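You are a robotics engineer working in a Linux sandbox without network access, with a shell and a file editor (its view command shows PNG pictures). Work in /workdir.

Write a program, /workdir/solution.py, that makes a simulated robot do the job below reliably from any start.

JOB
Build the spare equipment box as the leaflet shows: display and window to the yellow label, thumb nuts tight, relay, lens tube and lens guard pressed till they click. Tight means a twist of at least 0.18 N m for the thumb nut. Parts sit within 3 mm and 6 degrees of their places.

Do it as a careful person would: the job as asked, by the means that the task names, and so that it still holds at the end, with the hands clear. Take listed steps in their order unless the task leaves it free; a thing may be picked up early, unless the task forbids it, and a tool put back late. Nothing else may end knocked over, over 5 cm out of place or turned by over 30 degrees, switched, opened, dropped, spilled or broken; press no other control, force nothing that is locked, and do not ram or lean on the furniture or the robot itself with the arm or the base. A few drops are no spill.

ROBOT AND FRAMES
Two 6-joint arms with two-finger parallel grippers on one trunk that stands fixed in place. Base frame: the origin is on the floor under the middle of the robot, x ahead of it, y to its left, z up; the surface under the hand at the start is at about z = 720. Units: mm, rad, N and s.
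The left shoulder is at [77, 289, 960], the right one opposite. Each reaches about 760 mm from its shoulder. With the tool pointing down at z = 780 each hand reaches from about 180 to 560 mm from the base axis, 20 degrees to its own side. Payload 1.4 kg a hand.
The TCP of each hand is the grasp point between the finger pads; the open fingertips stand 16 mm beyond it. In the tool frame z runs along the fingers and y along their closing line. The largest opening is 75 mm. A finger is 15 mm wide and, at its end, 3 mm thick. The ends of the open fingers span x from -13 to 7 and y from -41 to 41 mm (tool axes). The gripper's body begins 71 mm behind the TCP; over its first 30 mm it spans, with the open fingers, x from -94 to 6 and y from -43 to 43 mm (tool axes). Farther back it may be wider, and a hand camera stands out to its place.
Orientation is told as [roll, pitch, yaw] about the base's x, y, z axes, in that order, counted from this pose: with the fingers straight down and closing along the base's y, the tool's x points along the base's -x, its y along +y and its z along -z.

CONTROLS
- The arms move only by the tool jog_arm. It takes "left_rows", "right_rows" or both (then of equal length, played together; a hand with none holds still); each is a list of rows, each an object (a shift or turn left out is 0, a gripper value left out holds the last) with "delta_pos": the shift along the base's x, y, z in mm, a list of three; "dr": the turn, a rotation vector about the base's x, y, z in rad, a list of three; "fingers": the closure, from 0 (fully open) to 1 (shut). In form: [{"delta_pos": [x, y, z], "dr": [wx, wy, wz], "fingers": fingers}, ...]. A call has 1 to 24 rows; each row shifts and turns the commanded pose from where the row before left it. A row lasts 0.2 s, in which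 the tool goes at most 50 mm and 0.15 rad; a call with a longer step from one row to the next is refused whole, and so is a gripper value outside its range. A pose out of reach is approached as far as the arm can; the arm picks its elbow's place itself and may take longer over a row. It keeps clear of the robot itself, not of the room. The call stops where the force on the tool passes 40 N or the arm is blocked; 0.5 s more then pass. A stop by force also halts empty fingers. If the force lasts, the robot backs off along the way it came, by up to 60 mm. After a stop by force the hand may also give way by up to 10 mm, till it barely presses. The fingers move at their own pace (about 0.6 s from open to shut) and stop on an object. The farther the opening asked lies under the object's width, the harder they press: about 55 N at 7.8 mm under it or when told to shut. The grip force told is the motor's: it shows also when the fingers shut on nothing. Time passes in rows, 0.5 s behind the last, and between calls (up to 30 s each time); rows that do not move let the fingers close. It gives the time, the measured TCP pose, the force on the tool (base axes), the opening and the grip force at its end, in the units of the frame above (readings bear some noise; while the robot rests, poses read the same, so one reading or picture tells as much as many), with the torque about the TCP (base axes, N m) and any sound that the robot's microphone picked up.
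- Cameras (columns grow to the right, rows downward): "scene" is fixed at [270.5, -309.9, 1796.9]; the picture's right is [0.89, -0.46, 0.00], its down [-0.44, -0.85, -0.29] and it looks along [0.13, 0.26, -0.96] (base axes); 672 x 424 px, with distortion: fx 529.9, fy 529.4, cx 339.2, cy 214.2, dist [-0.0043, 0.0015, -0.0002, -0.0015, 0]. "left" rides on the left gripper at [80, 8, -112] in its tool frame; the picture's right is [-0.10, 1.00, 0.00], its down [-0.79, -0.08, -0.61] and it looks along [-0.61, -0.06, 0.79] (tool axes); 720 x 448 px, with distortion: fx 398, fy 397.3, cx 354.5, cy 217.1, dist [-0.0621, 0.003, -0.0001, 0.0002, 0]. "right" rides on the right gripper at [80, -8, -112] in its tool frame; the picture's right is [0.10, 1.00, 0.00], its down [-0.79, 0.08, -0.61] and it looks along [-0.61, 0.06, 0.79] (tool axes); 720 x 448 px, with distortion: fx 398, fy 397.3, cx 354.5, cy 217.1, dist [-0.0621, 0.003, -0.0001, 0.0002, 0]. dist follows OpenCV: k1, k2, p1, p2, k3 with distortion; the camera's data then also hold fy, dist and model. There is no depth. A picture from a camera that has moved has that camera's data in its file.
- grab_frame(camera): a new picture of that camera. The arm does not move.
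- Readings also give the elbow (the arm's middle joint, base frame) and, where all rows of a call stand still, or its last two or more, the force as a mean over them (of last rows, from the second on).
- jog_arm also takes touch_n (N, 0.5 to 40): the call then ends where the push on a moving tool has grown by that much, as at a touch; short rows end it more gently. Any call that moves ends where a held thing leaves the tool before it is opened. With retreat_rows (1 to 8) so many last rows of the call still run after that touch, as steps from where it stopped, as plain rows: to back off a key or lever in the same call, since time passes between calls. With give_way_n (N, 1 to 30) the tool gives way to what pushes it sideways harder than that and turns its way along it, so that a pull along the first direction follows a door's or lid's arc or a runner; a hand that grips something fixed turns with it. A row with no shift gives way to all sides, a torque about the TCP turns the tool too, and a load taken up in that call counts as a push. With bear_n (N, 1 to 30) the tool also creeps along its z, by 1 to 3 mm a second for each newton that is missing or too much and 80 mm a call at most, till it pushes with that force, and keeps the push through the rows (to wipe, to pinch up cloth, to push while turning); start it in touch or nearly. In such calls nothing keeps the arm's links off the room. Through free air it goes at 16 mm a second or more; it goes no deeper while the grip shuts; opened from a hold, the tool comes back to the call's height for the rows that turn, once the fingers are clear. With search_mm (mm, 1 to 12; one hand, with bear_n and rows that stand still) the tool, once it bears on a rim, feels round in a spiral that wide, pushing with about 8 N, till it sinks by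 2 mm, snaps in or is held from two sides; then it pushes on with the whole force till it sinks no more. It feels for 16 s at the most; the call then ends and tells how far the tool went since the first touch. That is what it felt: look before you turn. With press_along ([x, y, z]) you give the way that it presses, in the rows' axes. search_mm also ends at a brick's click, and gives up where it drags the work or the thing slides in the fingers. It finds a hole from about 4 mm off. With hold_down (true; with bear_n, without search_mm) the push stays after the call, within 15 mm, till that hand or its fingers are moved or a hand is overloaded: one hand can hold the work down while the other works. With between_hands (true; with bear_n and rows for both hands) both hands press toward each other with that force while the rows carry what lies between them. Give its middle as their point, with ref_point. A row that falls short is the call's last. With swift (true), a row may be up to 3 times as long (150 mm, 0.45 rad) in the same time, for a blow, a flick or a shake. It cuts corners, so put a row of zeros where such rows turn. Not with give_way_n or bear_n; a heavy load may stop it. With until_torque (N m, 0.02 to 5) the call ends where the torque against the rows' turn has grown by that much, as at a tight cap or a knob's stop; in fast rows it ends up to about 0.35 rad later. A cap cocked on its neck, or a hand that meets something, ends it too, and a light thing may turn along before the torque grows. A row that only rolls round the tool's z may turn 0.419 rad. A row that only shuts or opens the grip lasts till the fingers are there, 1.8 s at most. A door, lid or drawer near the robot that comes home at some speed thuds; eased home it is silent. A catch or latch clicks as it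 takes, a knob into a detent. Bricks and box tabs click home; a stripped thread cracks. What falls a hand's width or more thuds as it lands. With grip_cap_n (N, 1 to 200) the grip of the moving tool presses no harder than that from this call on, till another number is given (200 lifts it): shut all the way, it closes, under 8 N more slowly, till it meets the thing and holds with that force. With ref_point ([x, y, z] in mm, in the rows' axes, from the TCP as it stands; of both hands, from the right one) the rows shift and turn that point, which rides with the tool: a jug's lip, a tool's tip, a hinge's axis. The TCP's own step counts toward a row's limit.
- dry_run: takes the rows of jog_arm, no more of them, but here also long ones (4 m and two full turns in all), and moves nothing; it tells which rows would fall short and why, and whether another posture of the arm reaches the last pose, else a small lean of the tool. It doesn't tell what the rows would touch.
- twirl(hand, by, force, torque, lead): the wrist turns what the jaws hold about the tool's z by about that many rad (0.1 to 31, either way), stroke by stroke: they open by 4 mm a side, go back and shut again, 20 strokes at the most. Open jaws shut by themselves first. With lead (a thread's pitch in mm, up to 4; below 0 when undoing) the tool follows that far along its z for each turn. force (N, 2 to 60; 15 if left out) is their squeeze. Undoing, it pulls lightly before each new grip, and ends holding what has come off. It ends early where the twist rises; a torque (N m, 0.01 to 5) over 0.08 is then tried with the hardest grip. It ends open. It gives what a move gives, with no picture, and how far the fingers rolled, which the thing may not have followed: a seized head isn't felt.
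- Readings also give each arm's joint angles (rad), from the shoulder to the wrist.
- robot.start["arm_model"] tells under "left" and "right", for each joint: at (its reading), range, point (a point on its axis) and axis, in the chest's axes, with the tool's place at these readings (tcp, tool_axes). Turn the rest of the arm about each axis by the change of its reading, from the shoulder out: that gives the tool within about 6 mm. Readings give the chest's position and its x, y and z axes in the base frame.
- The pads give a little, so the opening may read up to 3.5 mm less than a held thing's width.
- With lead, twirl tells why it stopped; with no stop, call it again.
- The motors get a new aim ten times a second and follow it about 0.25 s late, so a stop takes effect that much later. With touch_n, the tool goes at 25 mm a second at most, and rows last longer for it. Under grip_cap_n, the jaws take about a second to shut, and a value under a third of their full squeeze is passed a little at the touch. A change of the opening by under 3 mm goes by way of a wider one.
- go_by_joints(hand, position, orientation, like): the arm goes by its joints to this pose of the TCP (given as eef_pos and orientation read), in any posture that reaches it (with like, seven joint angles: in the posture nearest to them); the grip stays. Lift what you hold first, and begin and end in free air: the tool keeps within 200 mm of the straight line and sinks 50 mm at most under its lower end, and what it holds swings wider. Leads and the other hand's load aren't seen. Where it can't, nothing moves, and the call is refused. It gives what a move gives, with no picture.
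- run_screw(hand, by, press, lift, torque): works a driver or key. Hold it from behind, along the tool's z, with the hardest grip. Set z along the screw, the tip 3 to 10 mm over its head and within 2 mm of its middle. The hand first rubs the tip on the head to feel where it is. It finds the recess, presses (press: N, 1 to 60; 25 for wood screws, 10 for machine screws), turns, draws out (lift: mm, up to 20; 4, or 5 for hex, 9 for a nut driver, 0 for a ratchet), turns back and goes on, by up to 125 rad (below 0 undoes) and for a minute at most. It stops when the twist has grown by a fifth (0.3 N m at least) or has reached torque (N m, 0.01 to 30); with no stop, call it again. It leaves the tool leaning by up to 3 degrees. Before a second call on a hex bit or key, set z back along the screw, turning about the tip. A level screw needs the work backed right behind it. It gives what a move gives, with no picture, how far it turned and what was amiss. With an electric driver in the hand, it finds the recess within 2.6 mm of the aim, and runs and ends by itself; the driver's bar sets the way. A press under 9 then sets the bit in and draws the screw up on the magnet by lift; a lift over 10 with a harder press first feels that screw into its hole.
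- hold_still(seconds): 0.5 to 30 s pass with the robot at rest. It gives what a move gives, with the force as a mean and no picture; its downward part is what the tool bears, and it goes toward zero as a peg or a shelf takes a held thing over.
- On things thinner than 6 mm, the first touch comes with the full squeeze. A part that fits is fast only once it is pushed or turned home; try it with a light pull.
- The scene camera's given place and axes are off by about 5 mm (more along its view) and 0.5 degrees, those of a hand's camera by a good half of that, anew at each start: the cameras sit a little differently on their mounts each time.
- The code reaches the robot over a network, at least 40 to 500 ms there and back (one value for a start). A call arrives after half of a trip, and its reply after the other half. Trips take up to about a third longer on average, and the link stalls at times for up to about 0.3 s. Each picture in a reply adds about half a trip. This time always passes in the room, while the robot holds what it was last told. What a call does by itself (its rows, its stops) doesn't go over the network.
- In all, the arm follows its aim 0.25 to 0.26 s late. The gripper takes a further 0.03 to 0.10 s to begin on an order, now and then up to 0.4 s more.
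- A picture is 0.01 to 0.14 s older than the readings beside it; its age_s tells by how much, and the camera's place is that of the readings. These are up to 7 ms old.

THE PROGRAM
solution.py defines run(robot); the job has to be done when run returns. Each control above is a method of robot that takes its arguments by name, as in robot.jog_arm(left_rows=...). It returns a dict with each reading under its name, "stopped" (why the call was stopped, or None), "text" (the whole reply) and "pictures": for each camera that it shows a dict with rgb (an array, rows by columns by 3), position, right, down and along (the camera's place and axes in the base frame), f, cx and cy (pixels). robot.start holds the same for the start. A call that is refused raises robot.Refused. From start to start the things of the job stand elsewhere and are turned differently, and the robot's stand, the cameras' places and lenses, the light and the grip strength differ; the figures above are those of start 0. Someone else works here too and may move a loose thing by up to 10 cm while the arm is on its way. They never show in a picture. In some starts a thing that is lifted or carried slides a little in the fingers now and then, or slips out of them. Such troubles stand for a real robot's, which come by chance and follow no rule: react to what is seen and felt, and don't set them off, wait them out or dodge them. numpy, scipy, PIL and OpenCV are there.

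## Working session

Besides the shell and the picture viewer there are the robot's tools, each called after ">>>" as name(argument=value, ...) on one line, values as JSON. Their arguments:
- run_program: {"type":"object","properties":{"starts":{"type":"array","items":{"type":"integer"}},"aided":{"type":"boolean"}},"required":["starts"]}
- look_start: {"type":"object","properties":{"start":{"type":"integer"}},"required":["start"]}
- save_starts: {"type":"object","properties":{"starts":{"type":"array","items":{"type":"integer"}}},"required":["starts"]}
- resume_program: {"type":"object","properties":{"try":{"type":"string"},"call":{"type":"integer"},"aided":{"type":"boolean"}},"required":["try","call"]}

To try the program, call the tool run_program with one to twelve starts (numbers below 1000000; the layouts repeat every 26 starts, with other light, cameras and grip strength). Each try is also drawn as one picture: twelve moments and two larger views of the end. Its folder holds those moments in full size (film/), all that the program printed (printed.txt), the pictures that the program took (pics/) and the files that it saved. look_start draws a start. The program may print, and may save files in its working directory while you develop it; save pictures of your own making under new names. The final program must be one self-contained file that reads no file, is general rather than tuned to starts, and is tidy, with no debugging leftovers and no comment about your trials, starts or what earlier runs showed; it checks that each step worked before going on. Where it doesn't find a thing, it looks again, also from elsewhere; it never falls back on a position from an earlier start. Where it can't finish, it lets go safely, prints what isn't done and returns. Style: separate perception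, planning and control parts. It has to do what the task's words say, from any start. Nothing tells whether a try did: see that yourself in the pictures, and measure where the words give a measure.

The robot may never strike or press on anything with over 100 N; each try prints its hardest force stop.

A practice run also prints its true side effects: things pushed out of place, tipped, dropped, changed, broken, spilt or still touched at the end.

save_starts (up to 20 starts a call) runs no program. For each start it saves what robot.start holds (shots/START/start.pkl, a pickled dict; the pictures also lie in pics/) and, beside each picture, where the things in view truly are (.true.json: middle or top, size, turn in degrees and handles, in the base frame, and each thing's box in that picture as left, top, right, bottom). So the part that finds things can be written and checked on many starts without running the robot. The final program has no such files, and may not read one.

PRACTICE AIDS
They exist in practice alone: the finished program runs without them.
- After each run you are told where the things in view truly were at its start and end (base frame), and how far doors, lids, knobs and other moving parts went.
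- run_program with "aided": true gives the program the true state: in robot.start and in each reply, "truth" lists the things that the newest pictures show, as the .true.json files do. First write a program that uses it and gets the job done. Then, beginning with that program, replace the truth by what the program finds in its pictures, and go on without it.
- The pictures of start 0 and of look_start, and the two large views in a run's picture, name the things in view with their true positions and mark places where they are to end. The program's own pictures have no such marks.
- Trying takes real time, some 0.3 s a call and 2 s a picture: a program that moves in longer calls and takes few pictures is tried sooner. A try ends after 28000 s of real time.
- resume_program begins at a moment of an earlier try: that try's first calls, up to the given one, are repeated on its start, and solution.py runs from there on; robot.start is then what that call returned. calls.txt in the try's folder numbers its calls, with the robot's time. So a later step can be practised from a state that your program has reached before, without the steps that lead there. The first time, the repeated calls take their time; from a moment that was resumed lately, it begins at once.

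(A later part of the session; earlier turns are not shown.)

```bash
cd /workdir; cat runs/039_start158/log.txt | cut -c1-220 | tail -150
```

```text
[89 178s]      ~ jog_a l 2 [-0.5  0.6 19.6]  at [401.4, 55.2, 770.1] F [3.2, -2.4, -1.7] M [-0.01, -0.02, 0.0] op 16.6  
[89 178s]   put_down M(drier#9 G(left w18 t0 h-36 o38 c0.1 at[406.  45. 750.] ) -> P([362. 196. 720.] y17) h-19)
[89 178s]    park right
[90 180s]      ~ jog_a l 9 [-43.3 145.2   0.7]  at [357.0, 200.1, 771.2] F [1.2, -0.9, -1.3] M [-0.01, 0.03, 0.04] op 16.6  
[91 180s]      look damper#3:0.79/79[ 1.4 -0.1] sleeve#11:0.77/87[ 0.9 -0.6] tube#10:0.88/69 nut#19:0.62/57[ 1.6 -0.3] | low: sleeve#14:0.29/20 tool [360.1 196.4 768.7]
[91 180s]      held P([361.  195.7 738.4] y17) true [360.0, 196.0] [739.0, 773.0] yaw 90.0 tilt 0 [([597.0, -18.0], -145.0)]
[92 182s]      ~ jog_a l 2 [  0.6   0.3 -15.7]  at [358.4, 200.9, 757.2] F [0.0, 0.1, 1.3] M [0.02, 0.01, 0.03] op 16.6  
[93 183s]      ~ jog_a l 2 [-0.1 -0.3 -5.4]  at [358.7, 200.6, 751.9] F [-0.1, 0.0, 2.6] M [0.0, 0.01, 0.02] op 16.6  
[94 185s]      ~ jog_a l 2 [0. 0. 0.]  at [358.3, 201.2, 752.0] F [-0.2, 0.0, 0.5] M [-0.04, 0.06, -0.01] op 27.5  
[95 186s]      ~ jog_a l 3 [-0.4  0.7 34.1]  at [358.3, 201.3, 784.9] F [1.6, 0.2, -3.1] M [0.0, -0.04, 0.0] op 27.5  
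[96 186s]      look drier#9:0.79/83[ 1.3 -0.2] guard#20:0.81/30 damper#3:0.81/76[ 1.4 -0. ] sleeve#11:0.71/56[ 0.9 -0.6] | low:  tool [361.2 197.4 782.3]
[96 186s]  clear_away nut#19 [..]
[96 186s]   pick nut#19 G(left w25 t0 h19 o45 c0.4 at[412.  -9. 740.] )
[96 186s]    park right
[97 190s]      ~ jog_a l 9 [  53.5 -200.1    3.8]  at [411.3, 1.8, 789.7] F [-5.5, 4.1, -0.2] M [0.02, 0.0, -0.01] op 44.4  
[98 190s]      look nut#19:0.54/75[ 1.6 -0.4] sleeve#14:0.72/93[ 0.8 -0.5] nut#17:0.70/72[-3.2 50.5] sleeve#12:0.69/7[ 1.8 -0.4] | low:  tool [411.1  -7.6 785.2]
[99 191s]      ~ jog_a l 3 [  1.   -1.7 -30.9]  at [413.0, -0.7, 759.6] F [1.8, -1.8, 1.0] M [0.0, 0.02, -0.04] op 44.4  
[100 191s]      look nut#19:0.49/79[ 1.6 -0.4] sleeve#14:0.66/100[ 0.8 -0.5] nut#17:0.67/74[-3.2 50.5] sleeve#12:0.32/26[ 1.8 -0.4] | low:  tool [413.4  -9.6 755.1]
[101 193s]      ~ jog_a l 2 [ -0.7   0.2 -14.1]  at [412.7, 0.3, 744.6] F [6.2, -3.8, -1.8] M [0.01, 0.05, -0.02] op 44.4  
[102 193s]      look nut#19:0.46/84[ 1.6 -0.4] sleeve#14:0.63/88[ 0.8 -0.5] nut#17:0.62/77[-3.2 50.5] sleeve#12:0.37/6[ 1.8 -0.4] | low:  tool [412.   -8.6 738.6]
[103 195s]      ~ jog_a l 2 [0. 0. 0.]  at [413.0, -0.1, 744.4] F [-2.5, 1.2, 0.6] M [0.01, 0.04, 0.02] op 23.1  
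[104 195s]      look nut#19:0.53/49[ 1.9 -0.7] sleeve#14:0.66/95[ 0.8 -0.5] nut#17:0.66/77[-3.2 50.5] sleeve#12:0.66/43[ 1.8 -0.4] | low:  tool [412.7  -9.1 739.7]
[105 197s]      ~ jog_a l 2 [ 0.2  0.1 19.5]  at [412.2, 0.2, 761.8] F [3.0, -2.8, -1.7] M [-0.05, -0.05, -0.01] op 23.1  
[105 197s]   put_down M(nut#19 G(left w25 t0 h19 o45 c0.4 at[412.  -9. 740.] ) -> P([398. 352. 720.] y-25) h-6)
[105 197s]    park right
[106 202s]      ~ jog_a l 22 [-13.1 349.2  -1.3]  at [400.9, 347.7, 761.5] F [-2.8, -0.1, 1.4] M [0.0, 0.09, 0.02] op 23.0  
[107 202s]      look tube#10:0.87/35 damper#3:0.88/79[1.5 0. ] damper#4:0.91/28[ 1.3 -0.5] sleeve#11:0.63/83[ 1.  -0.5] | low:  tool [400.5 349.8 759.6]
[107 202s]      held P([399.8 349.7 740. ] y-25) true [398.0, 350.0] [739.0, 754.0] yaw 150.0 tilt 0 [([597.0, -18.0], -145.0)]
[108 204s]      ~ jog_a l 2 [ -1.4   1.5 -16.8]  at [398.5, 349.4, 745.5] F [0.4, -0.2, 0.7] M [-0.01, 0.03, 0.02] op 23.0  
[109 205s]      ~ jog_a l 2 [ 0.3  0.3 -5. ]  at [398.6, 350.0, 741.4] F [-2.7, -0.4, 3.7] M [0.04, -0.01, -0.02] op 23.0  
[110 206s]      ~ jog_a l 2 [0. 0. 0.]  at [398.6, 349.9, 741.5] F [-0.6, 0.0, 1.1] M [-0.02, 0.0, -0.01] op 35.0  
[111 207s]      ~ jog_a l 3 [-0.3 -0.2 25. ]  at [398.3, 349.5, 765.7] F [0.7, 0.2, -2.7] M [0.01, -0.01, 0.01] op 35.0  
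[112 207s]      look nut#19:0.62/77[1.9 0.1] damper#3:0.87/79[1.5 0.1] tube#10:0.91/11 damper#4:0.90/35[ 1.3 -0.5] | low:  tool [398.3 351.3 763.3]
[112 207s]  clear_away nut#17 [..]
[112 207s]   pick nut#17 G(right w25 t0 h27 o45 c0.0 at[ 432. -108.  740.] )
[112 207s]    park left
[113 212s]       ~ jog_a l 17 [-171.5  133.4  218.9]  at [227.9, 484.5, 984.3] F [1.3, 1.2, 0.6] M [0.01, 0.01, -0.03] op 35.0  
[114 218s]      ~ jog_a r 24 [ 224.   415.8 -143.8]  at [429.7, -95.7, 836.7] F [3.7, 2.8, 0.2] M [-0.01, 0.01, -0.03] op 44.6  
[115 219s]      ~ jog_a r 2 [  0.3   0.6 -49.4]  at [430.4, -95.6, 788.2] F [-5.0, -3.4, 0.8] M [-0.03, 0.03, -0.03] op 44.6  
[116 219s]      look nut#17:0.50/73[ 0.8 -0.5] nut#18:0.61/75[ 1.3 -0.4] sleeve#14:0.95/25[ 0.8 -0.4] hood#15:0.74/94[ 0.9 -0. ] | low:  tool [ 433.  -107.6  785. ]
[117 221s]      ~ jog_a r 3 [ -0.7   0.1 -30.8]  at [429.8, -95.0, 757.9] F [-0.9, -1.0, 2.0] M [-0.01, -0.01, -0.03] op 44.6  
[118 221s]      look nut#17:0.57/78[ 0.8 -0.5] nut#18:0.49/78[ 1.3 -0.4] sleeve#14:0.93/9[ 0.8 -0.4] hood#15:0.71/84[ 0.9 -0. ] | low:  tool [ 432.8 -107.9  754.8]
[119 223s]      ~ jog_a r 2 [ -0.4  -0.3 -14. ]  at [428.7, -95.9, 744.3] F [0.1, 0.0, 1.0] M [-0.05, 0.02, -0.05] op 44.6  
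[120 223s]      look nut#17:0.57/83[ 0.8 -0.5] nut#18:0.52/83[ 1.3 -0.4] hood#15:0.65/70[0.9 0. ] bracket#0:0.93/2[ 0.8 -0.2] | low:  tool [ 431.3 -107.8  741.1]
[121 224s]      ~ jog_a r 2 [0. 0. 0.]  at [428.5, -95.8, 744.3] F [-0.6, -0.2, 0.8] M [-0.02, 0.04, 0.02] op 24.7  
[122 224s]      look nut#17:0.56/55[ 1.6 -0.4] nut#18:0.54/83[ 1.3 -0.4] sleeve#14:0.89/46[ 0.8 -0.4] hood#15:0.64/71[0.8 0. ] | low:  tool [ 431.3 -107.8  741.1]
[123 226s]      ~ jog_a r 2 [-0.6 -0.  20.1]  at [427.2, -96.3, 761.3] F [3.0, 1.1, -2.0] M [0.01, -0.04, 0.0] op 24.7  
[123 226s]   put_down M(nut#17 G(right w25 t0 h27 o45 c0.0 at[ 432. -108.  740.] ) -> P([ 434. -236.  720.] y-18) h10)
[123 226s]    park left
[124 229s]      ~ jog_a r 9 [   5.5 -135.2    0.5]  at [434.1, -231.2, 764.3] F [3.6, 0.8, -1.1] M [-0.03, 0.04, 0.0] op 24.7  
[125 229s]      look nut#18:0.76/73[ 1.3 -0.4] damper#1:0.68/53[ 1.1 -0.6] hood#15:0.94/6[0.8 0.1] gauge#6:0.65/127[ 1.9 -1. ] | low:  tool [ 433.6 -236.1  761.3]
[125 229s]      held P([ 433.9 -235.8  740.3] y-18) true [435.0, -159.0] [720.0, 735.0] yaw -21.0 tilt 0 [([597.0, -18.0], -145.0)]
[126 230s]      ~ jog_a r 2 [ -0.5  -0.1 -17.3]  at [432.7, -231.5, 746.6] F [-5.1, -0.7, 1.4] M [-0.01, 0.05, 0.01] op 24.7  
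[127 232s]      ~ jog_a r 2 [ 0.4  0.1 -4.5]  at [433.6, -231.6, 742.9] F [2.0, 0.5, 3.4] M [-0.03, -0.03, 0.01] op 24.7  
[128 233s]      ~ jog_a r 2 [0. 0. 0.]  at [433.5, -231.7, 742.8] F [-0.9, -0.9, 0.6] M [-0.01, -0.01, -0.01] op 34.8  
[129 234s]      ~ jog_a r 3 [-0.2 -0.4 24.6]  at [432.4, -231.4, 764.9] F [1.0, 0.0, -2.2] M [-0.01, -0.05, -0.01] op 34.8  
[130 234s]      look nut#17:0.65/77[ -0.5 -76.7] nut#18:0.77/73[ 1.3 -0.3] damper#1:0.67/53[ 1.1 -0.6] hood#15:0.95/8[0.8 0.1] | low:  tool [ 432.9 -236.3  762. ]
[130 234s]  clear_away sleeve#14 [..]
[130 234s]   pick sleeve#14 G(right w14 t0 h98 o34 c0.3 at[453.   4. 758.] )
[130 234s]    park left
[131 240s]      ~ jog_a r 19 [ 13.6 251.9  56.8]  at [447.5, 21.6, 824.6] F [-4.1, -3.6, -0.5] M [0.01, -0.04, -0.01] op 34.8  
[132 240s]      look sleeve#14:0.71/89[ 0.8 -0.3] cell#8:0.82/59[ 1.4 -0.3] bracket#0:0.77/108[ 0.8 -0.1] guard#20:0.91/56 | low:  tool [453.1   3.  818.5]
[133 241s]      ~ jog_a r 3 [  0.3   2.  -32.1]  at [446.6, 21.5, 791.6] F [2.9, 3.3, 0.2] M [-0.03, 0.02, -0.01] op 34.8  
[134 241s]      look sleeve#14:0.56/98[ 0.8 -0.3] cell#8:0.82/55[ 1.4 -0.3] bracket#0:0.66/84[ 0.8 -0.1] guard#20:0.98/8 | low:  tool [451.7   2.4 785.1]
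[135 243s]      ~ jog_a r 3 [  0.3   1.4 -27.3]  at [447.5, 23.4, 765.1] F [-5.4, -4.9, 1.2] M [-0.01, 0.02, -0.07] op 34.8  
[136 243s]      look sleeve#14:0.52/106[ 0.8 -0.3] cell#8:0.81/45[ 1.4 -0.3] bracket#0:0.67/62[ 0.8 -0.1] plate#5:0.83/240[1.2 0. ] | low:  tool [453.4   4.7 758.9]
[137 245s]      ~ jog_a r 2 [0. 0. 0.]  at [447.7, 24.0, 764.5] F [-2.3, -3.1, -0.7] M [0.0, 0.01, -0.04] op 12.1  
[138 245s]      look sleeve#14:0.32/49[ 1.1 -1.9] cell#8:0.81/64[ 1.3 -0.2] bracket#0:0.67/62[ 0.8 -0.1] plate#5:0.82/248[1.2 0. ] | low:  tool [453.4   4.7 758.4]
[139 247s]      ~ jog_a r 2 [-0.1  0.2 19.8]  at [447.8, 23.5, 781.6] F [0.8, 1.1, -2.0] M [0.01, -0.03, 0.01] op 12.1  
[139 247s]   put_down M(sleeve#14 G(right w14 t0 h98 o34 c0.3 at[453.   4. 758.] ) -> P([ 338. -248.  720.] y-87) h11)
[139 247s]    park left
[140 252s]      ~ jog_a r 24 [-108.4 -265.2   -2.9]  at [339.2, -241.2, 780.5] F [-2.0, -1.2, 1.9] M [0.04, 0.02, 0.02] op 12.1  
[141 252s]      look damper#1:0.93/72[ 1.1 -0.5] relay#7:0.70/111 nut#17:0.77/22[ -0.5 -76.5] damper#2:0.92/64[1.4 0.1] | low:  tool [ 340.4 -246.5  778.5]
[141 252s]      held P([ 339.4 -246.5  743.9] y-86) true [339.0, -246.0] [742.0, 788.0] yaw 120.0 tilt 1 [([597.0, -18.0], -145.0)]
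[142 254s]      ~ jog_a r 2 [ -1.   -1.4 -20.9]  at [336.7, -242.7, 760.5] F [-2.7, -0.5, 2.4] M [0.01, 0.02, 0.06] op 12.1  
[143 255s]      ~ jog_a r 2 [ 1.   0.1 -5.1]  at [337.0, -243.0, 757.6] F [2.6, 0.4, 8.4] M [-0.05, 0.08, 0.04] op 12.1  
[144 256s]      ~ jog_a r 2 [0. 0. 0.]  at [337.1, -242.5, 755.0] F [-0.5, -1.0, 1.6] M [-0.01, 0.03, 0.01] op 24.5  
[145 258s]      ~ jog_a r 4 [-0.7  0.1 36.9]  at [337.1, -242.6, 791.1] F [1.0, -0.7, -1.4] M [-0.02, -0.03, 0.01] op 24.5  
[146 258s]      look sleeve#14:0.63/98[ 1.4 -0.2] damper#1:0.93/68[ 1.1 -0.4] relay#7:0.69/108 nut#17:0.79/51[ -0.5 -76.5] | low:  tool [ 338.6 -248.4  789.4]
[146 258s]  pull bracket#0 Drag(P([597.7 -18.2 720. ] y-145)->P([321.6  17.3 720. ] y137) G(right w5 t20 h23 o25 c1.1 at[571. -85. 764.] ) [] c7.9)
[146 258s]   park left
[147 264s]     ~ jog_a r 14 [231.8 165.9  94.6]  at [570.7, -77.1, 887.1] F [-9.2, -4.5, -0.8] M [0.03, -0.06, 0.04] op 24.5  
[148 264s]     look bracket#0:0.74/261[ 0.8 -0.2] hood#15:0.77/43[0.8 0.2] cell#8:0.83/51[ 1.3 -0.2] sleeve#12:0.84/11[ 1.7 -0.2] | low:  tool [570.3 -88.  873.9]
[149 265s]     ~ jog_a r 3 [  2.    2.9 -30.2]  at [569.2, -74.6, 854.2] F [6.8, 2.7, -0.1] M [0.0, 0.06, -0.02] op 24.5  
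[150 265s]     look bracket#0:0.76/283[ 0.8 -0.2] hood#15:0.74/42[0.7 0.2] cell#8:0.83/52[ 1.3 -0.2] sleeve#13:0.78/57[ 1.5 -0.2] | low:  tool [569.  -85.6 839.9]
[151 268s]     ~ jog_a r 7 [  1.4   1.1 -76.6]  at [573.0, -73.0, 779.7] F [-5.3, -3.8, 2.0] M [-0.03, 0.03, -0.04] op 24.5  
[152 271s]     ~ jog_a r 2 [0. 0. 0.] {'grip_cap_n': np.int64(18)} at [572.9, -73.7, 777.2] F [-4.7, -3.1, 0.2] M [0.1, -0.02, 0.02] op 5.7  
[153 276s]     ~ jog_a r 24 [-221.4   81.4   -1.5]  at [367.0, 5.3, 780.4] F [8.5, 0.1, -0.7] M [0.28, 0.24, 0.02] op 6.3  
[154 280s]     ~ jog_a r 12 [-112.7   40.9    0.4]  at [253.3, 47.8, 780.0] F [8.4, -1.0, -0.9] M [0.36, 0.58, 0.0] op 6.4  
[155 281s]     ~ jog_a r 4 [-14.9   1.4   0. ]  at [247.3, 49.1, 779.9] F [9.0, -0.1, -1.5] M [0.26, 0.49, 0.02] op 6.3  right hand out of reach, approached as far as the arm can: row 3 (row 3: the arm would meet the rob
[156 282s]     ~ jog_a r 1 [-0.  -0.1  0. ]  at [247.2, 49.1, 779.9] F [8.2, 0.5, -1.3] M [0.22, 0.53, -0.02] op 6.3  
[157 283s]     ~ jog_a r 2 [0. 0. 0.] {'grip_cap_n': np.int64(200)} at [238.4, 49.2, 778.8] F [0.5, -1.8, 0.2] M [0.07, -0.1, -0.03] op 25.8  
[158 284s]     ~ jog_a r 8 [-8.7 -1.  88.2]  at [237.7, 48.4, 780.2] F [2.5, 0.2, -3.0] M [0.11, 0.03, 0.03] op 25.6  right hand out of reach, approached as far as the arm can: row 2 (row 2: the arm would meet the robot'
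[159 285s]     ~ jog_a r 1 [10.  0.  0.]  at [243.5, 50.3, 781.6] F [0.0, -0.1, 1.8] M [-0.07, 0.02, -0.04] op 25.6  
[159 285s]   TROUBLE the right hand did not get to its place: out of reach 
[160 288s]   ~ jog_a r 10 [ -4.1   0.6 105.7]  at [240.3, 51.2, 886.3] F [0.0, -0.3, -1.4] M [0.03, -0.05, -0.01] op 25.6  
[160 288s] draw_bracket
[160 288s]  seek bracket#0
[160 288s]   park right
[161 294s]      ~ jog_a r 24 [   8.7 -543.4   90. ]  at [249.5, -493.6, 976.6] F [4.1, -2.0, 1.2] M [-0.04, 0.04, -0.01] op 25.6  
[162 295s]      ~ jog_a r 5 [-44.2 -20.8   5.1]  at [204.5, -513.6, 981.4] F [1.4, -1.7, 0.9] M [-0.04, 0.01, 0.0] op 25.6  
[163 300s]     ~ jog_a l 20 [  54.1 -422.3  -67.9]  at [281.6, 61.3, 918.4] F [-0.1, -0.6, 2.3] M [0.0, -0.01, 0.04] op 0.2  
[164 300s]     look damper#2:0.18/44[8.3 2.1] guard#20:0.92/52 sleeve#12:0.74/57[ 1.7 -0.2] relay#7:0.85/48 | low:  tool [283.1  48.7 915.4]
[164 300s]   park left
[165 306s]      ~ jog_a l 20 [-54.3 421.1  66.8]  at [227.5, 481.3, 983.5] F [1.2, 0.8, 2.4] M [-0.03, 0.01, 0.03] op 0.2  
[166 311s]     ~ jog_a r 24 [ 70.6 518.3 -56.3]  at [273.5, 3.6, 925.5] F [-3.6, -4.9, -1.4] M [-0.02, 0.02, 0.04] op 0.0  
[167 312s]     ~ jog_a r 1 [-0.   0.1 -6.8]  at [274.2, 4.0, 920.2] F [-0.9, -2.0, -0.3] M [-0.02, 0.03, -0.01] op 0.0  
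[168 312s]     look nut#18:0.80/29[ 1.2 -0.2] sleeve#12:0.94/11[ 1.7 -0.2] cell#8:0.85/45[ 1.3 -0.2] damper#4:0.91/39[ 1.2 -0.4] | low:  tool [283.8 -14.6 914.6]
[168 312s]   adopt bracket#0 P([331.8   2.6 720. ] y120) [pic pic]
[168 312s]    face bracket#0 [pic pic]
[168 312s]     park right
[169 320s]        ~ jog_a r 24 [ -68.3 -518.2   61.9]  at [206.6, -513.0, 979.3] F [2.2, -1.3, 1.5] M [-0.03, 0.04, 0.03] op 0.0  
[170 321s]        ~ jog_a r 1 [0. 0. 0.]  at [206.1, -513.4, 979.2] F [0.2, -0.6, -0.6] M [0.02, 0.04, 0.01] op 0.0  
[171 326s]       ~ jog_a l 24 [  40.3 -514.3  -83.9]  at [265.9, -31.7, 900.9] F [0.7, -0.4, 0.8] M [0.03, 0.02, -0.01] op 0.2  
[172 327s]       ~ jog_a l 1 [ -0.1  -0.2 -18.9]  at [266.2, -31.8, 882.0] F [1.3, -1.7, 0.7] M [0.02, 0.03, 0.0] op 0.2  
[173 327s]       look damper#2:0.17/39[8.3 2.1] bracket#0:0.79/349[ 0.9 -0.4] damper#1:0.91/51[ 1.  -0.4] nut#18:0.68/50[ 1.2 -0.2] | low:  tool [263.5 -48.2 882. ]
[173 327s]  seek damper#2
[173 327s]   park left
[174 334s]      ~ jog_a l 24 [-39.6 514.9 103.2]  at [227.5, 483.4, 984.1] F [0.9, 1.5, 0.0] M [0.01, 0.0, 0.04] op 0.2  
[175 334s]      ~ jog_a l 1 [-0.  0.  0.]  at [227.5, 483.4, 984.0] F [0.5, 1.3, 0.7] M [0.06, -0.03, 0.02] op 0.2  
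[176 339s]     ~ jog_a r 18 [ 71.3 405.8 -64.9]  at [277.8, -106.9, 916.3] F [-0.4, -1.1, 0.8] M [-0.01, 0.06, -0.03] op 0.0  
[177 339s]     look relay#7:0.67/20 damper#1:0.88/49[ 1.  -0.4] bracket#0:0.84/263[ 0.9 -0.3] sleeve#14:0.78/7[ 1.3 -0.2] | low:  tool [ 284.2 -122.4  912.9]
[177 339s]   park right
[178 344s]      ~ jog_a r 18 [ -71.  -406.2   65.5]  at [207.2, -514.2, 980.5] F [0.4, -0.8, 0.8] M [-0.02, 0.0, -0.02] op 0.0  
[179 349s]     ~ jog_a l 24 [  58.8 -519.2  -62. ]  at [286.9, -36.5, 921.5] F [-4.2, 5.9, -1.4] M [-0.01, -0.01, -0.02] op 0.2  
[180 350s]     ~ jog_a l 1 [ -0.   -0.1 -11.6]  at [286.7, -37.6, 911.2] F [0.3, -0.6, 1.5] M [-0.03, 0.02, -0.03] op 0.2  
[181 350s]     look bracket#0:0.49/180[ 0.9 -0.4] relay#7:0.82/42 damper#1:0.43/2[ 1.  -0.4] nut#18:0.65/47[ 1.2 -0.2] | low:  tool [287.  -52.7 908.8]
[181 350s]   adopt damper#2 P([ 319.6 -102.   720. ] y0) [pic pic]
[181 350s]    face damper#2 [pic pic]
[181 350s]  clear_away damper#2 [..]
[181 350s]   TROUBLE the damper is out of reach 
[181 350s] draw_bracket
[181 350s]  clear_away damper#2 [..]
[181 350s]   TROUBLE the damper is out of reach 
[181 350s] draw_bracket
[181 350s]  clear_away damper#2 [..]
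[181 350s]   TROUBLE the damper is out of reach 
[181 350s] draw_bracket
[181 350s]  clear_away damper#2 [..]
[181 350s]   TROUBLE the damper is out of reach 
[181 350s] draw_bracket
[181 350s]  clear_away damper#2 [..]
[181 350s]   TROUBLE the damper is out of reach 
[181 350s] draw_bracket
[181 350s]  clear_away damper#2 [..]
[181 350s]   TROUBLE the damper is out of reach 
[181 350s] park left
[182 386s]    ~ jog_a l 24 [-58.5 519.5  73.5]  at [228.5, 481.6, 984.5] F [2.1, 1.2, 0.9] M [0.02, 0.03, 0.04] op 0.2  
[183 387s]    ~ jog_a l 1 [-0. -0.  0.]  at [228.3, 481.6, 984.4] F [0.9, 1.1, 0.3] M [0.05, 0.01, 0.04] op 0.2  
[183 387s] park right
```

```bash
cd /workdir; cat src/r_builder.py src/s_steps.py
```

```text
# ======================================================================================
# Control: taking and leaving parts
# ======================================================================================

class Mover(Watcher):
    """Takes parts and puts them elsewhere on the table."""

    def reach_for(self, thing, grip):
        """Brings the open fingers round a part, looking on the way."""
        hand = self.hands[grip.side]
        self.travel(hand, lifted(self.belief, hand.side, grip.tool, grip.tool.p[2] + grip.clear + 30) or grip.tool.raised(grip.clear), grip.opening)
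        pictures = [self.confirm(hand, thing)]
        hand.move(followed(grip, self.belief.pose(thing)).raised(grip.clear))
        pictures.append(self.confirm(hand, thing))
        pose = self.belief.pose(thing)
        if shows_foot(pictures, thing.kind, pose, self.belief.placed(self.belief.standing([thing]))):
            self.belief.put(thing, end_for_end(thing.kind, pose))
            raise Trouble(f"the {thing.kind} stands on its head")
        hand.move(followed(grip, pose))
        return hand

    def grasp(self, thing, grip):
        """Shuts the fingers on a part and learns how it sits in them."""
        hand = self.reach_for(thing, grip)
        self.look(hand)
        hand.set_fingers(0)
        if abs(hand.opening - grip.hold.width + 1) > 4:
            hand.set_fingers(grip.opening)
            thing.misses = DOUBTED
            raise Trouble(f"the fingers missed the {thing.kind}")
        self.belief.loosen([thing], 1.5, 1.5)
        picture, _ = self.look(hand)
        hand.thing, hand.seen_load, hand.held_width = thing, picture.pose.inv() @ self.belief.pose(thing), hand.opening
        hand.grip, thing.where = grip, "held"
        return hand

    def pick(self, thing, grip):
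        hand = self.grasp(thing, grip)
        thing.clicks = min(thing.clicks, 0)
        hand.rise(20)
        return hand

    def let_go(self, hand, pose, where, opening):
        """Opens the fingers; the part is then taken to be at this pose."""
        thing, hand.thing = hand.thing, None
        self.belief.put(thing, pose, where, *((0.7, 0.5) if where == "built" else (2.0, 1.5)))
        hand.set_fingers(opening)

    def put_down(self, move):
        hand, had_fallen = self.hands[move.pick.side], move.thing.lie is not None
        self.travel(hand, landing(self.belief, self.room(), move, hand.load).raised(20))
        self.look(hand)
        tool = landing(self.belief, self.room(), move, hand.load)
        hand.move(tool.raised(3))
        hand.move(tool.raised(-1.5), SLOW)
        self.let_go(hand, Pose((*hand.carried.p[:2], move.pose.p[2]), move.pose.R), "table", move.place.opening)
        hand.rise(move.place.clear + 11)
        score, count = self.look(hand)[1].get(move.thing, (0, 0))
        if had_fallen or (score < 0.4 and count > 8):
            self.seek(move.thing, 60.0)
        for thing in self.belief.things:
            if had_fallen and thing.where == "lost":
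                thing.misses = DOUBTED

    def carry(self, move):
        """Takes a part to another spot on the table; or, if parts are in the way there, one of those."""
        for other in in_the_way(self.room(move.thing), move):
            return self.clear_away(other, [move.pose(move.thing.shape.corners * 1.3)], [move.thing])
        self.pick(move.thing, move.pick)
        self.put_down(move)

    def set_aside(self, hand):
        """Puts what a hand holds down on a free spot, the way it was taken up."""
        self.put_down(return_move(self.belief, self.room(), hand.thing, hand.grip))

    def make_way(self, thing, picks, reserved=(), busy=()):
        """Clears away a part that keeps the fingers from this one; or, if none does, rakes this one in."""
        for grip in picks:
            if grip.blockers and can_be_freed(grip) and grip.blockers.isdisjoint(busy):
                return self.clear_away(min(grip.blockers, key=lambda other: other.shape.radius), reserved, (*busy, thing))
        move, covers = raking_move(self.belief, self.room(self.one("hood")), thing)
        if not move:
            raise Trouble(f"the {thing.kind} is out of reach")
        return self.rake(thing, move) if covers else self.carry(move)

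    def rake(self, thing, move):
        """Lowers the hood over a far part, draws it back just above the table, and sets it aside again."""
        hand = self.pick(move.thing, move.pick)
        self.travel(hand, hand.tool_for(move.pose.raised(RAKE_LIFT)))
        self.look(hand)
        self.belief.put(thing, self.belief.pose(thing).shifted(RAKE_WAY * move.pose.R[:, 1]))
        thing.misses = DOUBTED
        for length in (0, RAKE_PLAY + RAKE_WAY, RAKE_WAY):
            hand.move(hand.tool_for(move.pose @ Pose((0, length, 5))), SLOW)
        hand.rise(RAKE_LIFT)
        self.set_aside(hand)

    def clear_away(self, thing, reserved=(), busy=()):
        room = self.room(thing)
        picks = picks_for(self.belief, room, thing)
        move = table_move(self.belief, room, thing, picks, reserved=reserved)
        if move:
            self.carry(move)
        else:
            self.make_way(thing, picks, reserved, busy)

    def draw_bracket(self):
        """Pulls the bracket by a stud to where the hands reach it well, once the way and the place are clear."""
        bracket = self.one("bracket")
        for _ in range(12):
            self.find_strays()
            drag = plan_drag(self.belief, self.room(bracket), bracket)
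            poses = drag.poses if drag else [self.belief.pose(bracket)]
            blockers = hemmed_in(self.belief, self.clutter, poses[-1]) | (drag.blockers if drag else set())
            for thing in sorted(blockers, key=lambda other: self.belief.pose(other).p[0]):
                self.clear_away(thing, swept(poses))
            if not drag:
                return
            if not blockers:
                self.pull(bracket, drag)

    def pull(self, bracket, drag):
        hand = self.reach_for(bracket, drag.grips[0])
        bracket.misses = DOUBTED
        hand.set_fingers(0, grip_cap_n=18)
        try:
            readings = [hand.command]
            for grip in drag.grips[1:]:
                goal = hand.reading_for(grip.tool)
                readings += [between(readings[-1], goal, share) for share in (0.5, 1)]
            if not hand.play(eased(hand.side, readings))["stopped"]:
                behind = np.clip((readings[-1].p - hand.read.p) * (1, 1, 0), -25, 25)
                hand.play([hand.command.shifted(behind * share) for share in (0.25, 0.5, 0.75, 1)])
            hand.move(hand.tool, SLOW)
        finally:
            hand.set_fingers(drag.grips[-1].opening, grip_cap_n=200)
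        stud = np.array([*drag.grips[0].hold.at, 0])
        pose = min(drag.poses, key=lambda pose: norm(pose(stud) - hand.tool(PINCH)))
        self.belief.put(bracket, pose.shifted((hand.tool(PINCH) - pose(stud)) * (1, 1, 0)))
        bracket.misses = DOUBTED
        hand.rise(90)
        self.seek(bracket, 50)


# ======================================================================================
# Control: the steps of the job
# ======================================================================================

SEATED = 2.5
# Readings of the twist on a nut, which hold the wrist's friction: where it begins to bear, enough, aimed at.
NUT_BEARS, NUT_TIGHT, NUT_AIM = 0.2, 0.29, 0.36


class Builder(Mover):
    """Fits the parts in the leaflet's order and checks each of them."""

    def __init__(self, robot):
        super().__init__(robot)
        self.todo = [seat for step in LEAFLET for seat in step]

    def build(self):
        self.persist(self.survey)
        self.persist(self.draw_bracket)
        while self.todo:
            self.persist(self.fit, self.todo[0])
            done = self.todo.pop(0)
            if done.finish == "screw" and self.todo[0].finish != "screw":
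                for seat in LEAFLET[-2]:
                    self.persist(self.fit, seat)

    def persist(self, step, *arguments, tries=7):
        """Runs a step, and after a mishap of any kind, a refused call too, frees the hands and runs it again."""
        for left in reversed(range(tries)):
            try:
                self.free_hands()
                return step(*arguments)
            except Exception as trouble:
                if not left:
                    raise Trouble(str(trouble)) from trouble

    def free_hands(self):
        for hand in self.hands.values():
            hand.rise(hand.safe_level - hand.tool.p[2])
            if hand.thing:
                self.set_aside(hand)

    def stand_clear(self):
        self.free_hands()
        for hand in self.hands.values():
            self.park(hand)

    def fit(self, seat):
        """Puts a part on its seat, or takes hold of the one that is there, and makes it fast."""
        self.find_strays()
        thing = occupant(self.belief, seat)
        hand = self.retake(thing, seat) if thing else self.insert(seat)
        thing = hand.thing
        if seat.finish == "screw":
            self.screw(hand, seat)
        else:
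            self.push_home(hand, seat)
        hand.rise(max(seat.entry, hand.grip.clear) + 10)
        self.check_seated(hand, thing, seat)

    def bring(self, seat):
        """Stands up and moves parts until one for this seat can be taken straight to it. Gives that move."""
        for _ in range(10):
            self.find_strays()
            self.need(seat.kind)
            pose = seat_pose(self.belief, seat)
            move, thing, picks = next_move(self.belief, self.room, seat, pose)
            if move and move.pose is pose:
                return move
            if move:
                self.carry(move)
            else:
                self.make_way(thing, picks)
        raise Trouble(f"the {seat.kind} can't be brought to its place")

    def retake(self, thing, seat):
        grips = seat_grips(self.belief, self.room(thing), thing, seat, self.belief.pose(thing), 25.0)
        if not grips:
            raise Trouble(f"the {thing.kind} on its seat is out of reach")
        return self.grasp(thing, min(grips.values(), key=lambda grip: grip.cost))

    def insert(self, seat):
        """Takes a part to its seat and lets it in past the rim."""
        move = self.bring(seat)
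        hand = self.pick(move.thing, move.pick)
        hand.grip.opening = move.place.opening
        pose = nearest_fit(seat.kind, move.pose, (move.place.tool @ hand.load).yaw)
        self.travel(hand, hand.tool_for(pose.raised(seat.entry + 22)))
        score, count = self.look(hand)[1].get(self.one("bracket"), (0, 0))
        if score < 0.2 and count > 25:
            self.one("bracket").misses = DOUBTED
            raise Trouble("the bracket is not where it was")
        self.enter(hand, seat)
        return hand

    def over(self, hand, seat, height):
        """The tool's pose with its load at this height over the seat."""
        return hand.tool_for(nearest_fit(seat.kind, seat_pose(self.belief, seat), hand.carried.yaw).raised(height))

    def height(self, hand, seat):
        return float(hand.carried.p[2] - seat_pose(self.belief, seat).p[2])

    def enter(self, hand, seat):
        """Strokes down until the load is past the rim. Each stroke is rehearsed in the air first.

        If the first strokes fail, the later ones try a ring round the aim."""
        for attempt in range(10):
            aside = rot_z(2.4 * attempt) @ (1.2 * (attempt > 2), 0, 0)
            for depth in (0, 11):
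                hand.stroke(hand.reading_for(self.over(hand, seat, seat.entry + 3).shifted(aside)), depth)
                self.look(hand)
            if self.height(hand, seat) < seat.entry - 2.5 and (seat.finish == "screw" or self.sink(hand, seat)):
                return
        raise Trouble(f"the {seat.kind} did not go in")

    def lower(self, hand, seat, height, pace=SLOW, **options):
        """Goes straight down to this height, keeping the level push that the arm has."""
        start = hand.tool
        first = hand.reading_for(start)
        push = (hand.command.p - first.p) * (1, 1, 0)
        hand.play([reading.shifted(push) for reading in hand.line(first, start.raised(height - self.height(hand, seat)), pace)], **options)

    def sink(self, hand, seat):
        """Lowers the load onto its seat. If it hangs on the way, lifts it out again and gives False."""
        if self.height(hand, seat) > 10:
            self.lower(hand, seat, 6, (8.0, 0.02), touch_n=15)
        if self.height(hand, seat) < 13:
            self.lower(hand, seat, -4)
        self.belief.loosen(self.belief.assembly(), 0.7, 0.3)
        self.look(hand)
        if self.height(hand, seat) < (SEATED if seat.finish == "rest" else seat.entry - 2.5):
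            return True
        hand.move(hand.tool.raised(seat.entry + 4 - self.height(hand, seat)))
        return False

    def push_home(self, hand, seat):
        """Presses a part that has to click until it has, and lets go of the load on its seat."""
        thing = hand.thing
        for force in (20, 26, 30) if seat.finish == "click" else ():
            if thing.clicks < 1:
                hand.press(force)
                self.belief.loosen(self.belief.assembly(), 0.7, 0.3)
                self.look(hand)
        if seat.finish == "rest" and self.height(hand, seat) > SEATED and not self.sink(hand, seat):
            self.enter(hand, seat)
        height = self.height(hand, seat)
        pose = nearest_fit(seat.kind, seat_pose(self.belief, seat), hand.carried.yaw)
        self.let_go(hand, pose.raised(height * (height > SEATED)), "built", hand.grip.opening)
        if seat.finish == "click" and thing.clicks < 1:
            raise Trouble(f"the {thing.kind} did not click")

    def check_seated(self, hand, thing, seat):
        """Looks whether the part that was let go stands on its seat. Till then it counts as loose."""
        thing.where = "table"
        self.confirm(hand, thing)
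        if occupant(self.belief, seat) is not thing:
            thing.misses = DOUBTED
            raise Trouble(f"the {thing.kind} is not on its seat")
        thing.where = "built"

    def screw(self, hand, seat):
        """Rolls the held nut down its stud stroke by stroke, till the twist rises and it can be tightened."""
        if self.height(hand, seat) > NUT_REST + 1:
            self.lower(hand, seat, NUT_REST - 2)
        nut, base, height = hand.thing, seat_pose(self.belief, seat), np.clip(self.height(hand, seat), 0, NUT_REST)
        bears, hand.thing = nut.twist > NUT_TIGHT, None
        self.belief.put(nut, base.raised(height), "built", 0.7, 0.5)
        low, high = roll_range(self.belief, hand.side, base)
        try:
            for stroke in range(int((NUT_REST + 3) / NUT_PITCH * 2 * np.pi / (high - low))):
                if bears and self.tighten(hand, nut):
                    nut.z = base.p[2]
                    return
                start = roll_angle(hand.side, hand.tool, base)
                bears = bool(self.roll(hand, nut, low, 1.5, until_torque=NUT_BEARS)["stopped"])
                nut.z = max(nut.z - NUT_PITCH * (start - roll_angle(hand.side, hand.tool, base)) / (2 * np.pi), base.p[2])
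                self.regrip(hand, nut, min(high, low + 1.6) if bears else high, look=bears or stroke % 3 == 0)
            raise Trouble("the nut does not get tight")
        finally:
            hand.set_fingers(NUT_OPENING)

    def roll(self, hand, nut, to, press=0.0, **options):
        """Rolls the hand round the nut to an angle from the arm's bearing."""
        pose = self.belief.pose(nut).raised(-press)
        start = roll_angle(hand.side, hand.tool, pose)
        angles = np.linspace(start, to, int(abs(to - start) / 0.14) + 2)[1:]
        return hand.play([hand.reading_for(nut_tool(hand.side, pose, angle)) for angle in angles], **options)

    def regrip(self, hand, nut, to, look):
        hand.set_fingers(NUT_OPENING)
        self.roll(hand, nut, to)
        if look:
            self.belief.loosen(self.belief.assembly(), 0.5, 0.3)
            self.look(hand)
        hand.set_fingers(0)
        if abs(hand.opening - HOLDS["nut"][0].width + 1) > 4:
            nut.where, nut.misses = "table", DOUBTED
            raise Trouble("the fingers missed the nut")

    def tighten(self, hand, nut):
        """Turns on in small steps, reading the twist at rest after each. Gives whether it got high enough."""
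        pose, twists = self.belief.pose(nut), [0.0]
        for angle in roll_angle(hand.side, hand.tool, pose) - 0.06 * np.arange(1, 14):
            twists.append(hand.play([hand.reading_for(nut_tool(hand.side, pose, angle))] * 3)[hand.side + "_moment"][2])
            if min(twists[-2:]) > NUT_AIM:
                break
        nut.twist = max(map(min, twists, twists[1:]))
        return nut.twist > NUT_TIGHT


def work(builder):
    try:
        builder.build()
        twists = ", ".join(f"{nut.twist:.2f}" for nut in builder.belief.of_kind("nut"))
        print(f"The box is built. Relay, lens tube and lens guard clicked; the nuts were tightened to {twists} N m.")
    except Trouble as trouble:
        print(f"Stopped: {trouble}. Not fitted: {', '.join(seat.kind for seat in builder.todo)}.")
    try:
        builder.persist(builder.stand_clear, tries=3)
    except Trouble as trouble:
        print(f"The hands could not be taken clear: {trouble}.")


def run(robot):
    work(Builder(robot))
```

```bash
cd /workdir; cat src/m_drag.py; ls runs/039_start158 runs/039_start158/ck runs/039_start158/film
```

```text
# ======================================================================================
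# Planning: drawing the bracket within reach
# ======================================================================================

NEAREST_STUD = 230.0
FRICTION_RADIUS = 72.0
DRAG_GRID = Grid((260, -420), (580, 420), 16).points.reshape(-1, 2)


@dataclass
class Drag:
    """A straight pull at one stud: the bracket's poses and the grips on the way, and the parts in the way."""
    poses: list
    grips: list
    blockers: set
    cost: float


def swept(poses):
    """The hulls that the bracket needs free on its way through these poses, and round the last one."""
    corners = [pose(SHAPES["bracket"].hulls[0] * (1.2, 1.35, 1)) for pose in poses]
    return [np.vstack(pair) for pair in zip(corners, corners[1:])] + [poses[-1](SHAPES["bracket"].hulls[0] * (1.2, 1.9, 1))]


def dragged(pose, stud, target, steps):
    """The bracket's poses while a stud is pulled straight to target; its middle trails behind."""
    arm = pose.R @ (*stud, 0)
    start = (pose.p + arm)[:2]
    way, shares = target - start, np.linspace(0, 1, steps)
    course, length = np.arctan2(way[1], way[0]), norm(arm)
    lag = wrap(np.arctan2(arm[1], arm[0]) - course)
    lags = 2 * np.arctan(np.tan(lag / 2) * np.exp(-shares * norm(way) * length / (FRICTION_RADIUS ** 2 + length ** 2)))
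    middles = start + np.outer(shares, way) - length * np.column_stack([np.cos(course + lags), np.sin(course + lags)])
    return [upright(x, y, pose.p[2], pose.yaw + a - lag) for (x, y), a in zip(middles, lags)] if abs(lag) < 1.7 else []


def site_cost(pose, parts, spare=0.0):
    """For each part, about how many extra moves it takes with the bracket here, and the cost of seats out of reach.

    parts holds each part's place and radius. The studs leave the fingers only two headings at the relay's seat."""
    points = pose([(x, y, 0) for x, y in [*STUDS, GAUGE_SEAT, (0, HOOD_HANDLE_Y), RELAY_SEAT]])[:, :2]
    bases = np.array([ARM_BASE[side][:2] for side in SIDES])
    beyond = np.linalg.norm(points[:, None] - bases, axis=-1) - UPRIGHT_REACH + spare
    able = beyond[4:].max(0) <= max(beyond[4:].max(0).min(), 0)
    distance = np.linalg.norm(parts[:, None, :2] - bases[able], axis=-1).min(1)
    moves = np.where(distance < 490, 0, np.where(distance < 620, 1, np.where(parts[:, 2] > 60, 5, 1.5)))
    roll = min(abs(wrap(pose.yaw + heading - polar_of(side, points[-1])[0]))
               for side in itertools.compress(SIDES, able) for heading in (0, -np.pi / 2))
    short = max(beyond.min(1).max(), NEAREST_STUD + spare - points[:, 0].min(), 50 * (roll - 1.7) + spare)
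    return moves, (50 + short if short > 0 else 0) + 2 * (not able.all())


def sweep_blockers(poses, points, owners):
    """The owners of the points that the bracket comes nearer to than it is, and nearer than is safe."""
    base, hit = SHAPES["bracket"].solids[0], np.zeros(len(points), bool)
    gaps = [base.distance(pose.inv()(points) * (1, 1, 0) + 10 * UP) for pose in poses]
    for pose, gap in zip(poses, gaps):
        hit |= gap < np.minimum(4 + 0.2 * norm(pose.p - poses[0].p), 18).clip(max=gaps[0] - 1)
    return set(owners[hit])


def drag_grips(belief, room, bracket, hold, poses):
    """The best grips, all with one tilt, that keep a stud in hand along these poses."""
    def grip(side, tilt, pose, turn, rise=90.0):
        heading = polar_of(side, pose((*hold.at, 0)))[0] + turn
        return make_grip(belief, room, bracket, pose, side, hold, heading, tilt, grip_tool(hold, pose, heading, tilt), PICK_GAPS[:1], rise)

    def best_turn(side, tilt, pose):
        grips = {turn: grip(side, tilt, pose, turn) for turn in HEADINGS[2:-2]}
        return min((turn for turn in grips if grips[turn]), key=lambda turn: grips[turn].cost, default=None)

    for tilt, side in itertools.product(TILTS[:8], sorted(SIDES, key=lambda side: polar_of(side, poses[0].p)[1])):
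        first = best_turn(side, tilt, poses[0])
        last = None if first is None else best_turn(side, tilt, poses[-1])
        if last is not None:
            grips = [grip(side, tilt, pose, turn, 0.0) for pose, turn in zip(poses, np.linspace(first, last, len(poses)))]
            if all(grips) and grips[0].cost < 3 * tilt + 1.5 + 10 * len(grips[0].blockers):
                return grips
    return None


def hemmed_in(belief, clutter, site):
    """The small parts that could not be taken with ease any more once the box stands at this pose."""
    room = Room(clutter, {belief.of_kind("bracket")[0]: site, belief.of_kind("hood")[0]: site.raised(HOOD_SEAT_Z)})
    near = [thing for thing in belief.standing() if thing.where == "table" and not is_large(thing.kind)
            and norm((belief.pose(thing).p - site.p)[:2]) < 170]
    return {thing for thing in near if not best_by_key(grips_at(belief, room, thing, belief.pose(thing), gaps=PICK_GAPS[:2]))}


def plan_drag(belief, room, bracket):
    """The pull that saves the most work, or None if the bracket is best left where it is."""
    loose = [thing for thing in belief.standing() if thing.where == "table" and thing is not bracket]
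    parts = np.array([(*belief.pose(thing).p[:2], thing.shape.radius) for thing in loose]).reshape(-1, 3)
    outlines = [belief.pose(thing)(thing.shape.edges(1e4 * UP, 8.0)[0]) for thing in loose] + [room.clutter.rim()]
    owners = np.repeat(np.array(loose + [FIXED], object), [len(outline) for outline in outlines])
    points, pose = np.vstack(outlines), belief.pose(bracket)
    pulls = []
    for hold, target in itertools.product(HOLDS["bracket"], DRAG_GRID - (40, 0)):
        ends = dragged(pose, hold.at, target, 2)
        if ends and (room.clutter.bare[floor_cells(ends[1](0.85 * bracket.shape.hulls[0]))]).all():
            moves, cost = site_cost(ends[1], parts, spare=10.0)
            pulls.append((cost + 1.5 + norm(ends[1].p - pose.p) / 200, moves, hold, target))
    pulls.sort(key=lambda pull: pull[0] + pull[1].sum())
    moves, cost = site_cost(pose, parts)
    drags = [Drag([], [], set(), cost + moves.sum())]
    for cost, moves, hold, target in pulls:
        if cost + moves.sum() > drags[-1].cost:
            break
        poses = dragged(pose, hold.at, target, int(norm(target - pose((*hold.at, 0))[:2]) / 20) + 2)
        blockers = sweep_blockers(poses, points, owners)
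        cost += sum(max(n, 4 if is_large(thing.kind) else 1.2) if thing in blockers else n for thing, n in zip(loose, moves))
        grips = FIXED not in blockers and cost < drags[-1].cost - 0.3 and drag_grips(belief, room, bracket, hold, poses)
        if grips:
            drags.append(Drag(poses, grips, blockers.union(*(grip.blockers for grip in grips)), cost))
    return drags[-1] if drags[-1].poses else None


# ======================================================================================
# Planning: raking in a part that lies too far off
# ======================================================================================

RAKE_PLAY, RAKE_WAY, RAKE_LIFT = 10.0, 48.0, 60.0


def rake_poses(room, thing, pose):
    """The poses at which the hood has a front leg behind a part at this pose, and room to be drawn back from there."""
    place = footing(thing.kind, pose)
    bearing = min((polar_of(side, place) for side in SIDES), key=lambda polar: polar[1])[0]
    for turn, (x, y) in itertools.product((0, 0.15, -0.15, 0.3, -0.3, 0.5, -0.5), HOOD_LEGS):
        frame = upright(*place[:2], yaw=bearing + turn + np.pi / 2)
        cover = frame @ Pose((-x, frame.inv()(pose(thing.shape.corners))[:, 1].min() - RAKE_PLAY - y, 0))
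        if not any(room.blockers(cover(SHAPES["hood"].skin + (0, length, 6)), BODY_MARGIN) for length in (0, RAKE_PLAY + RAKE_WAY)):
            yield cover


def raking_move(belief, room, thing):
    """The next move towards setting the loose hood over a small part, or None; and whether that move gets it there."""
    hood, pose = belief.of_kind("hood")[0], belief.pose(thing)
    room = Room(room.clutter, {other: there for other, there in room.poses.items() if other is not thing})
    if hood.where == "table" and thing.shape.radius < 30 and footing(thing.kind, pose)[2] < TABLE_Z + 10:
        for cover in rake_poses(room, thing, pose):
            places = best_by_key(grips_at(belief, room, hood, cover, gaps=RELEASE_GAPS, rise=RAKE_LIFT))
            move = seating_move(belief, room, hood, cover, places)[0]
            if move:
                return move, move.pose is cover
    return None, False


runs/039_start158:
calls.txt
ck
film
film.png
log.txt
looks.pkl
ov
pics
printed.txt
solution.py

runs/039_start158/ck:
0062_survey.z

runs/039_start158/film:
00_0s.png
01_21s.png
02_43s.png
03_62s.png
04_80s.png
05_102s.png
06_165s.png
07_195s.png
08_230s.png
09_271s.png
10_320s.png
11_387s.png
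```

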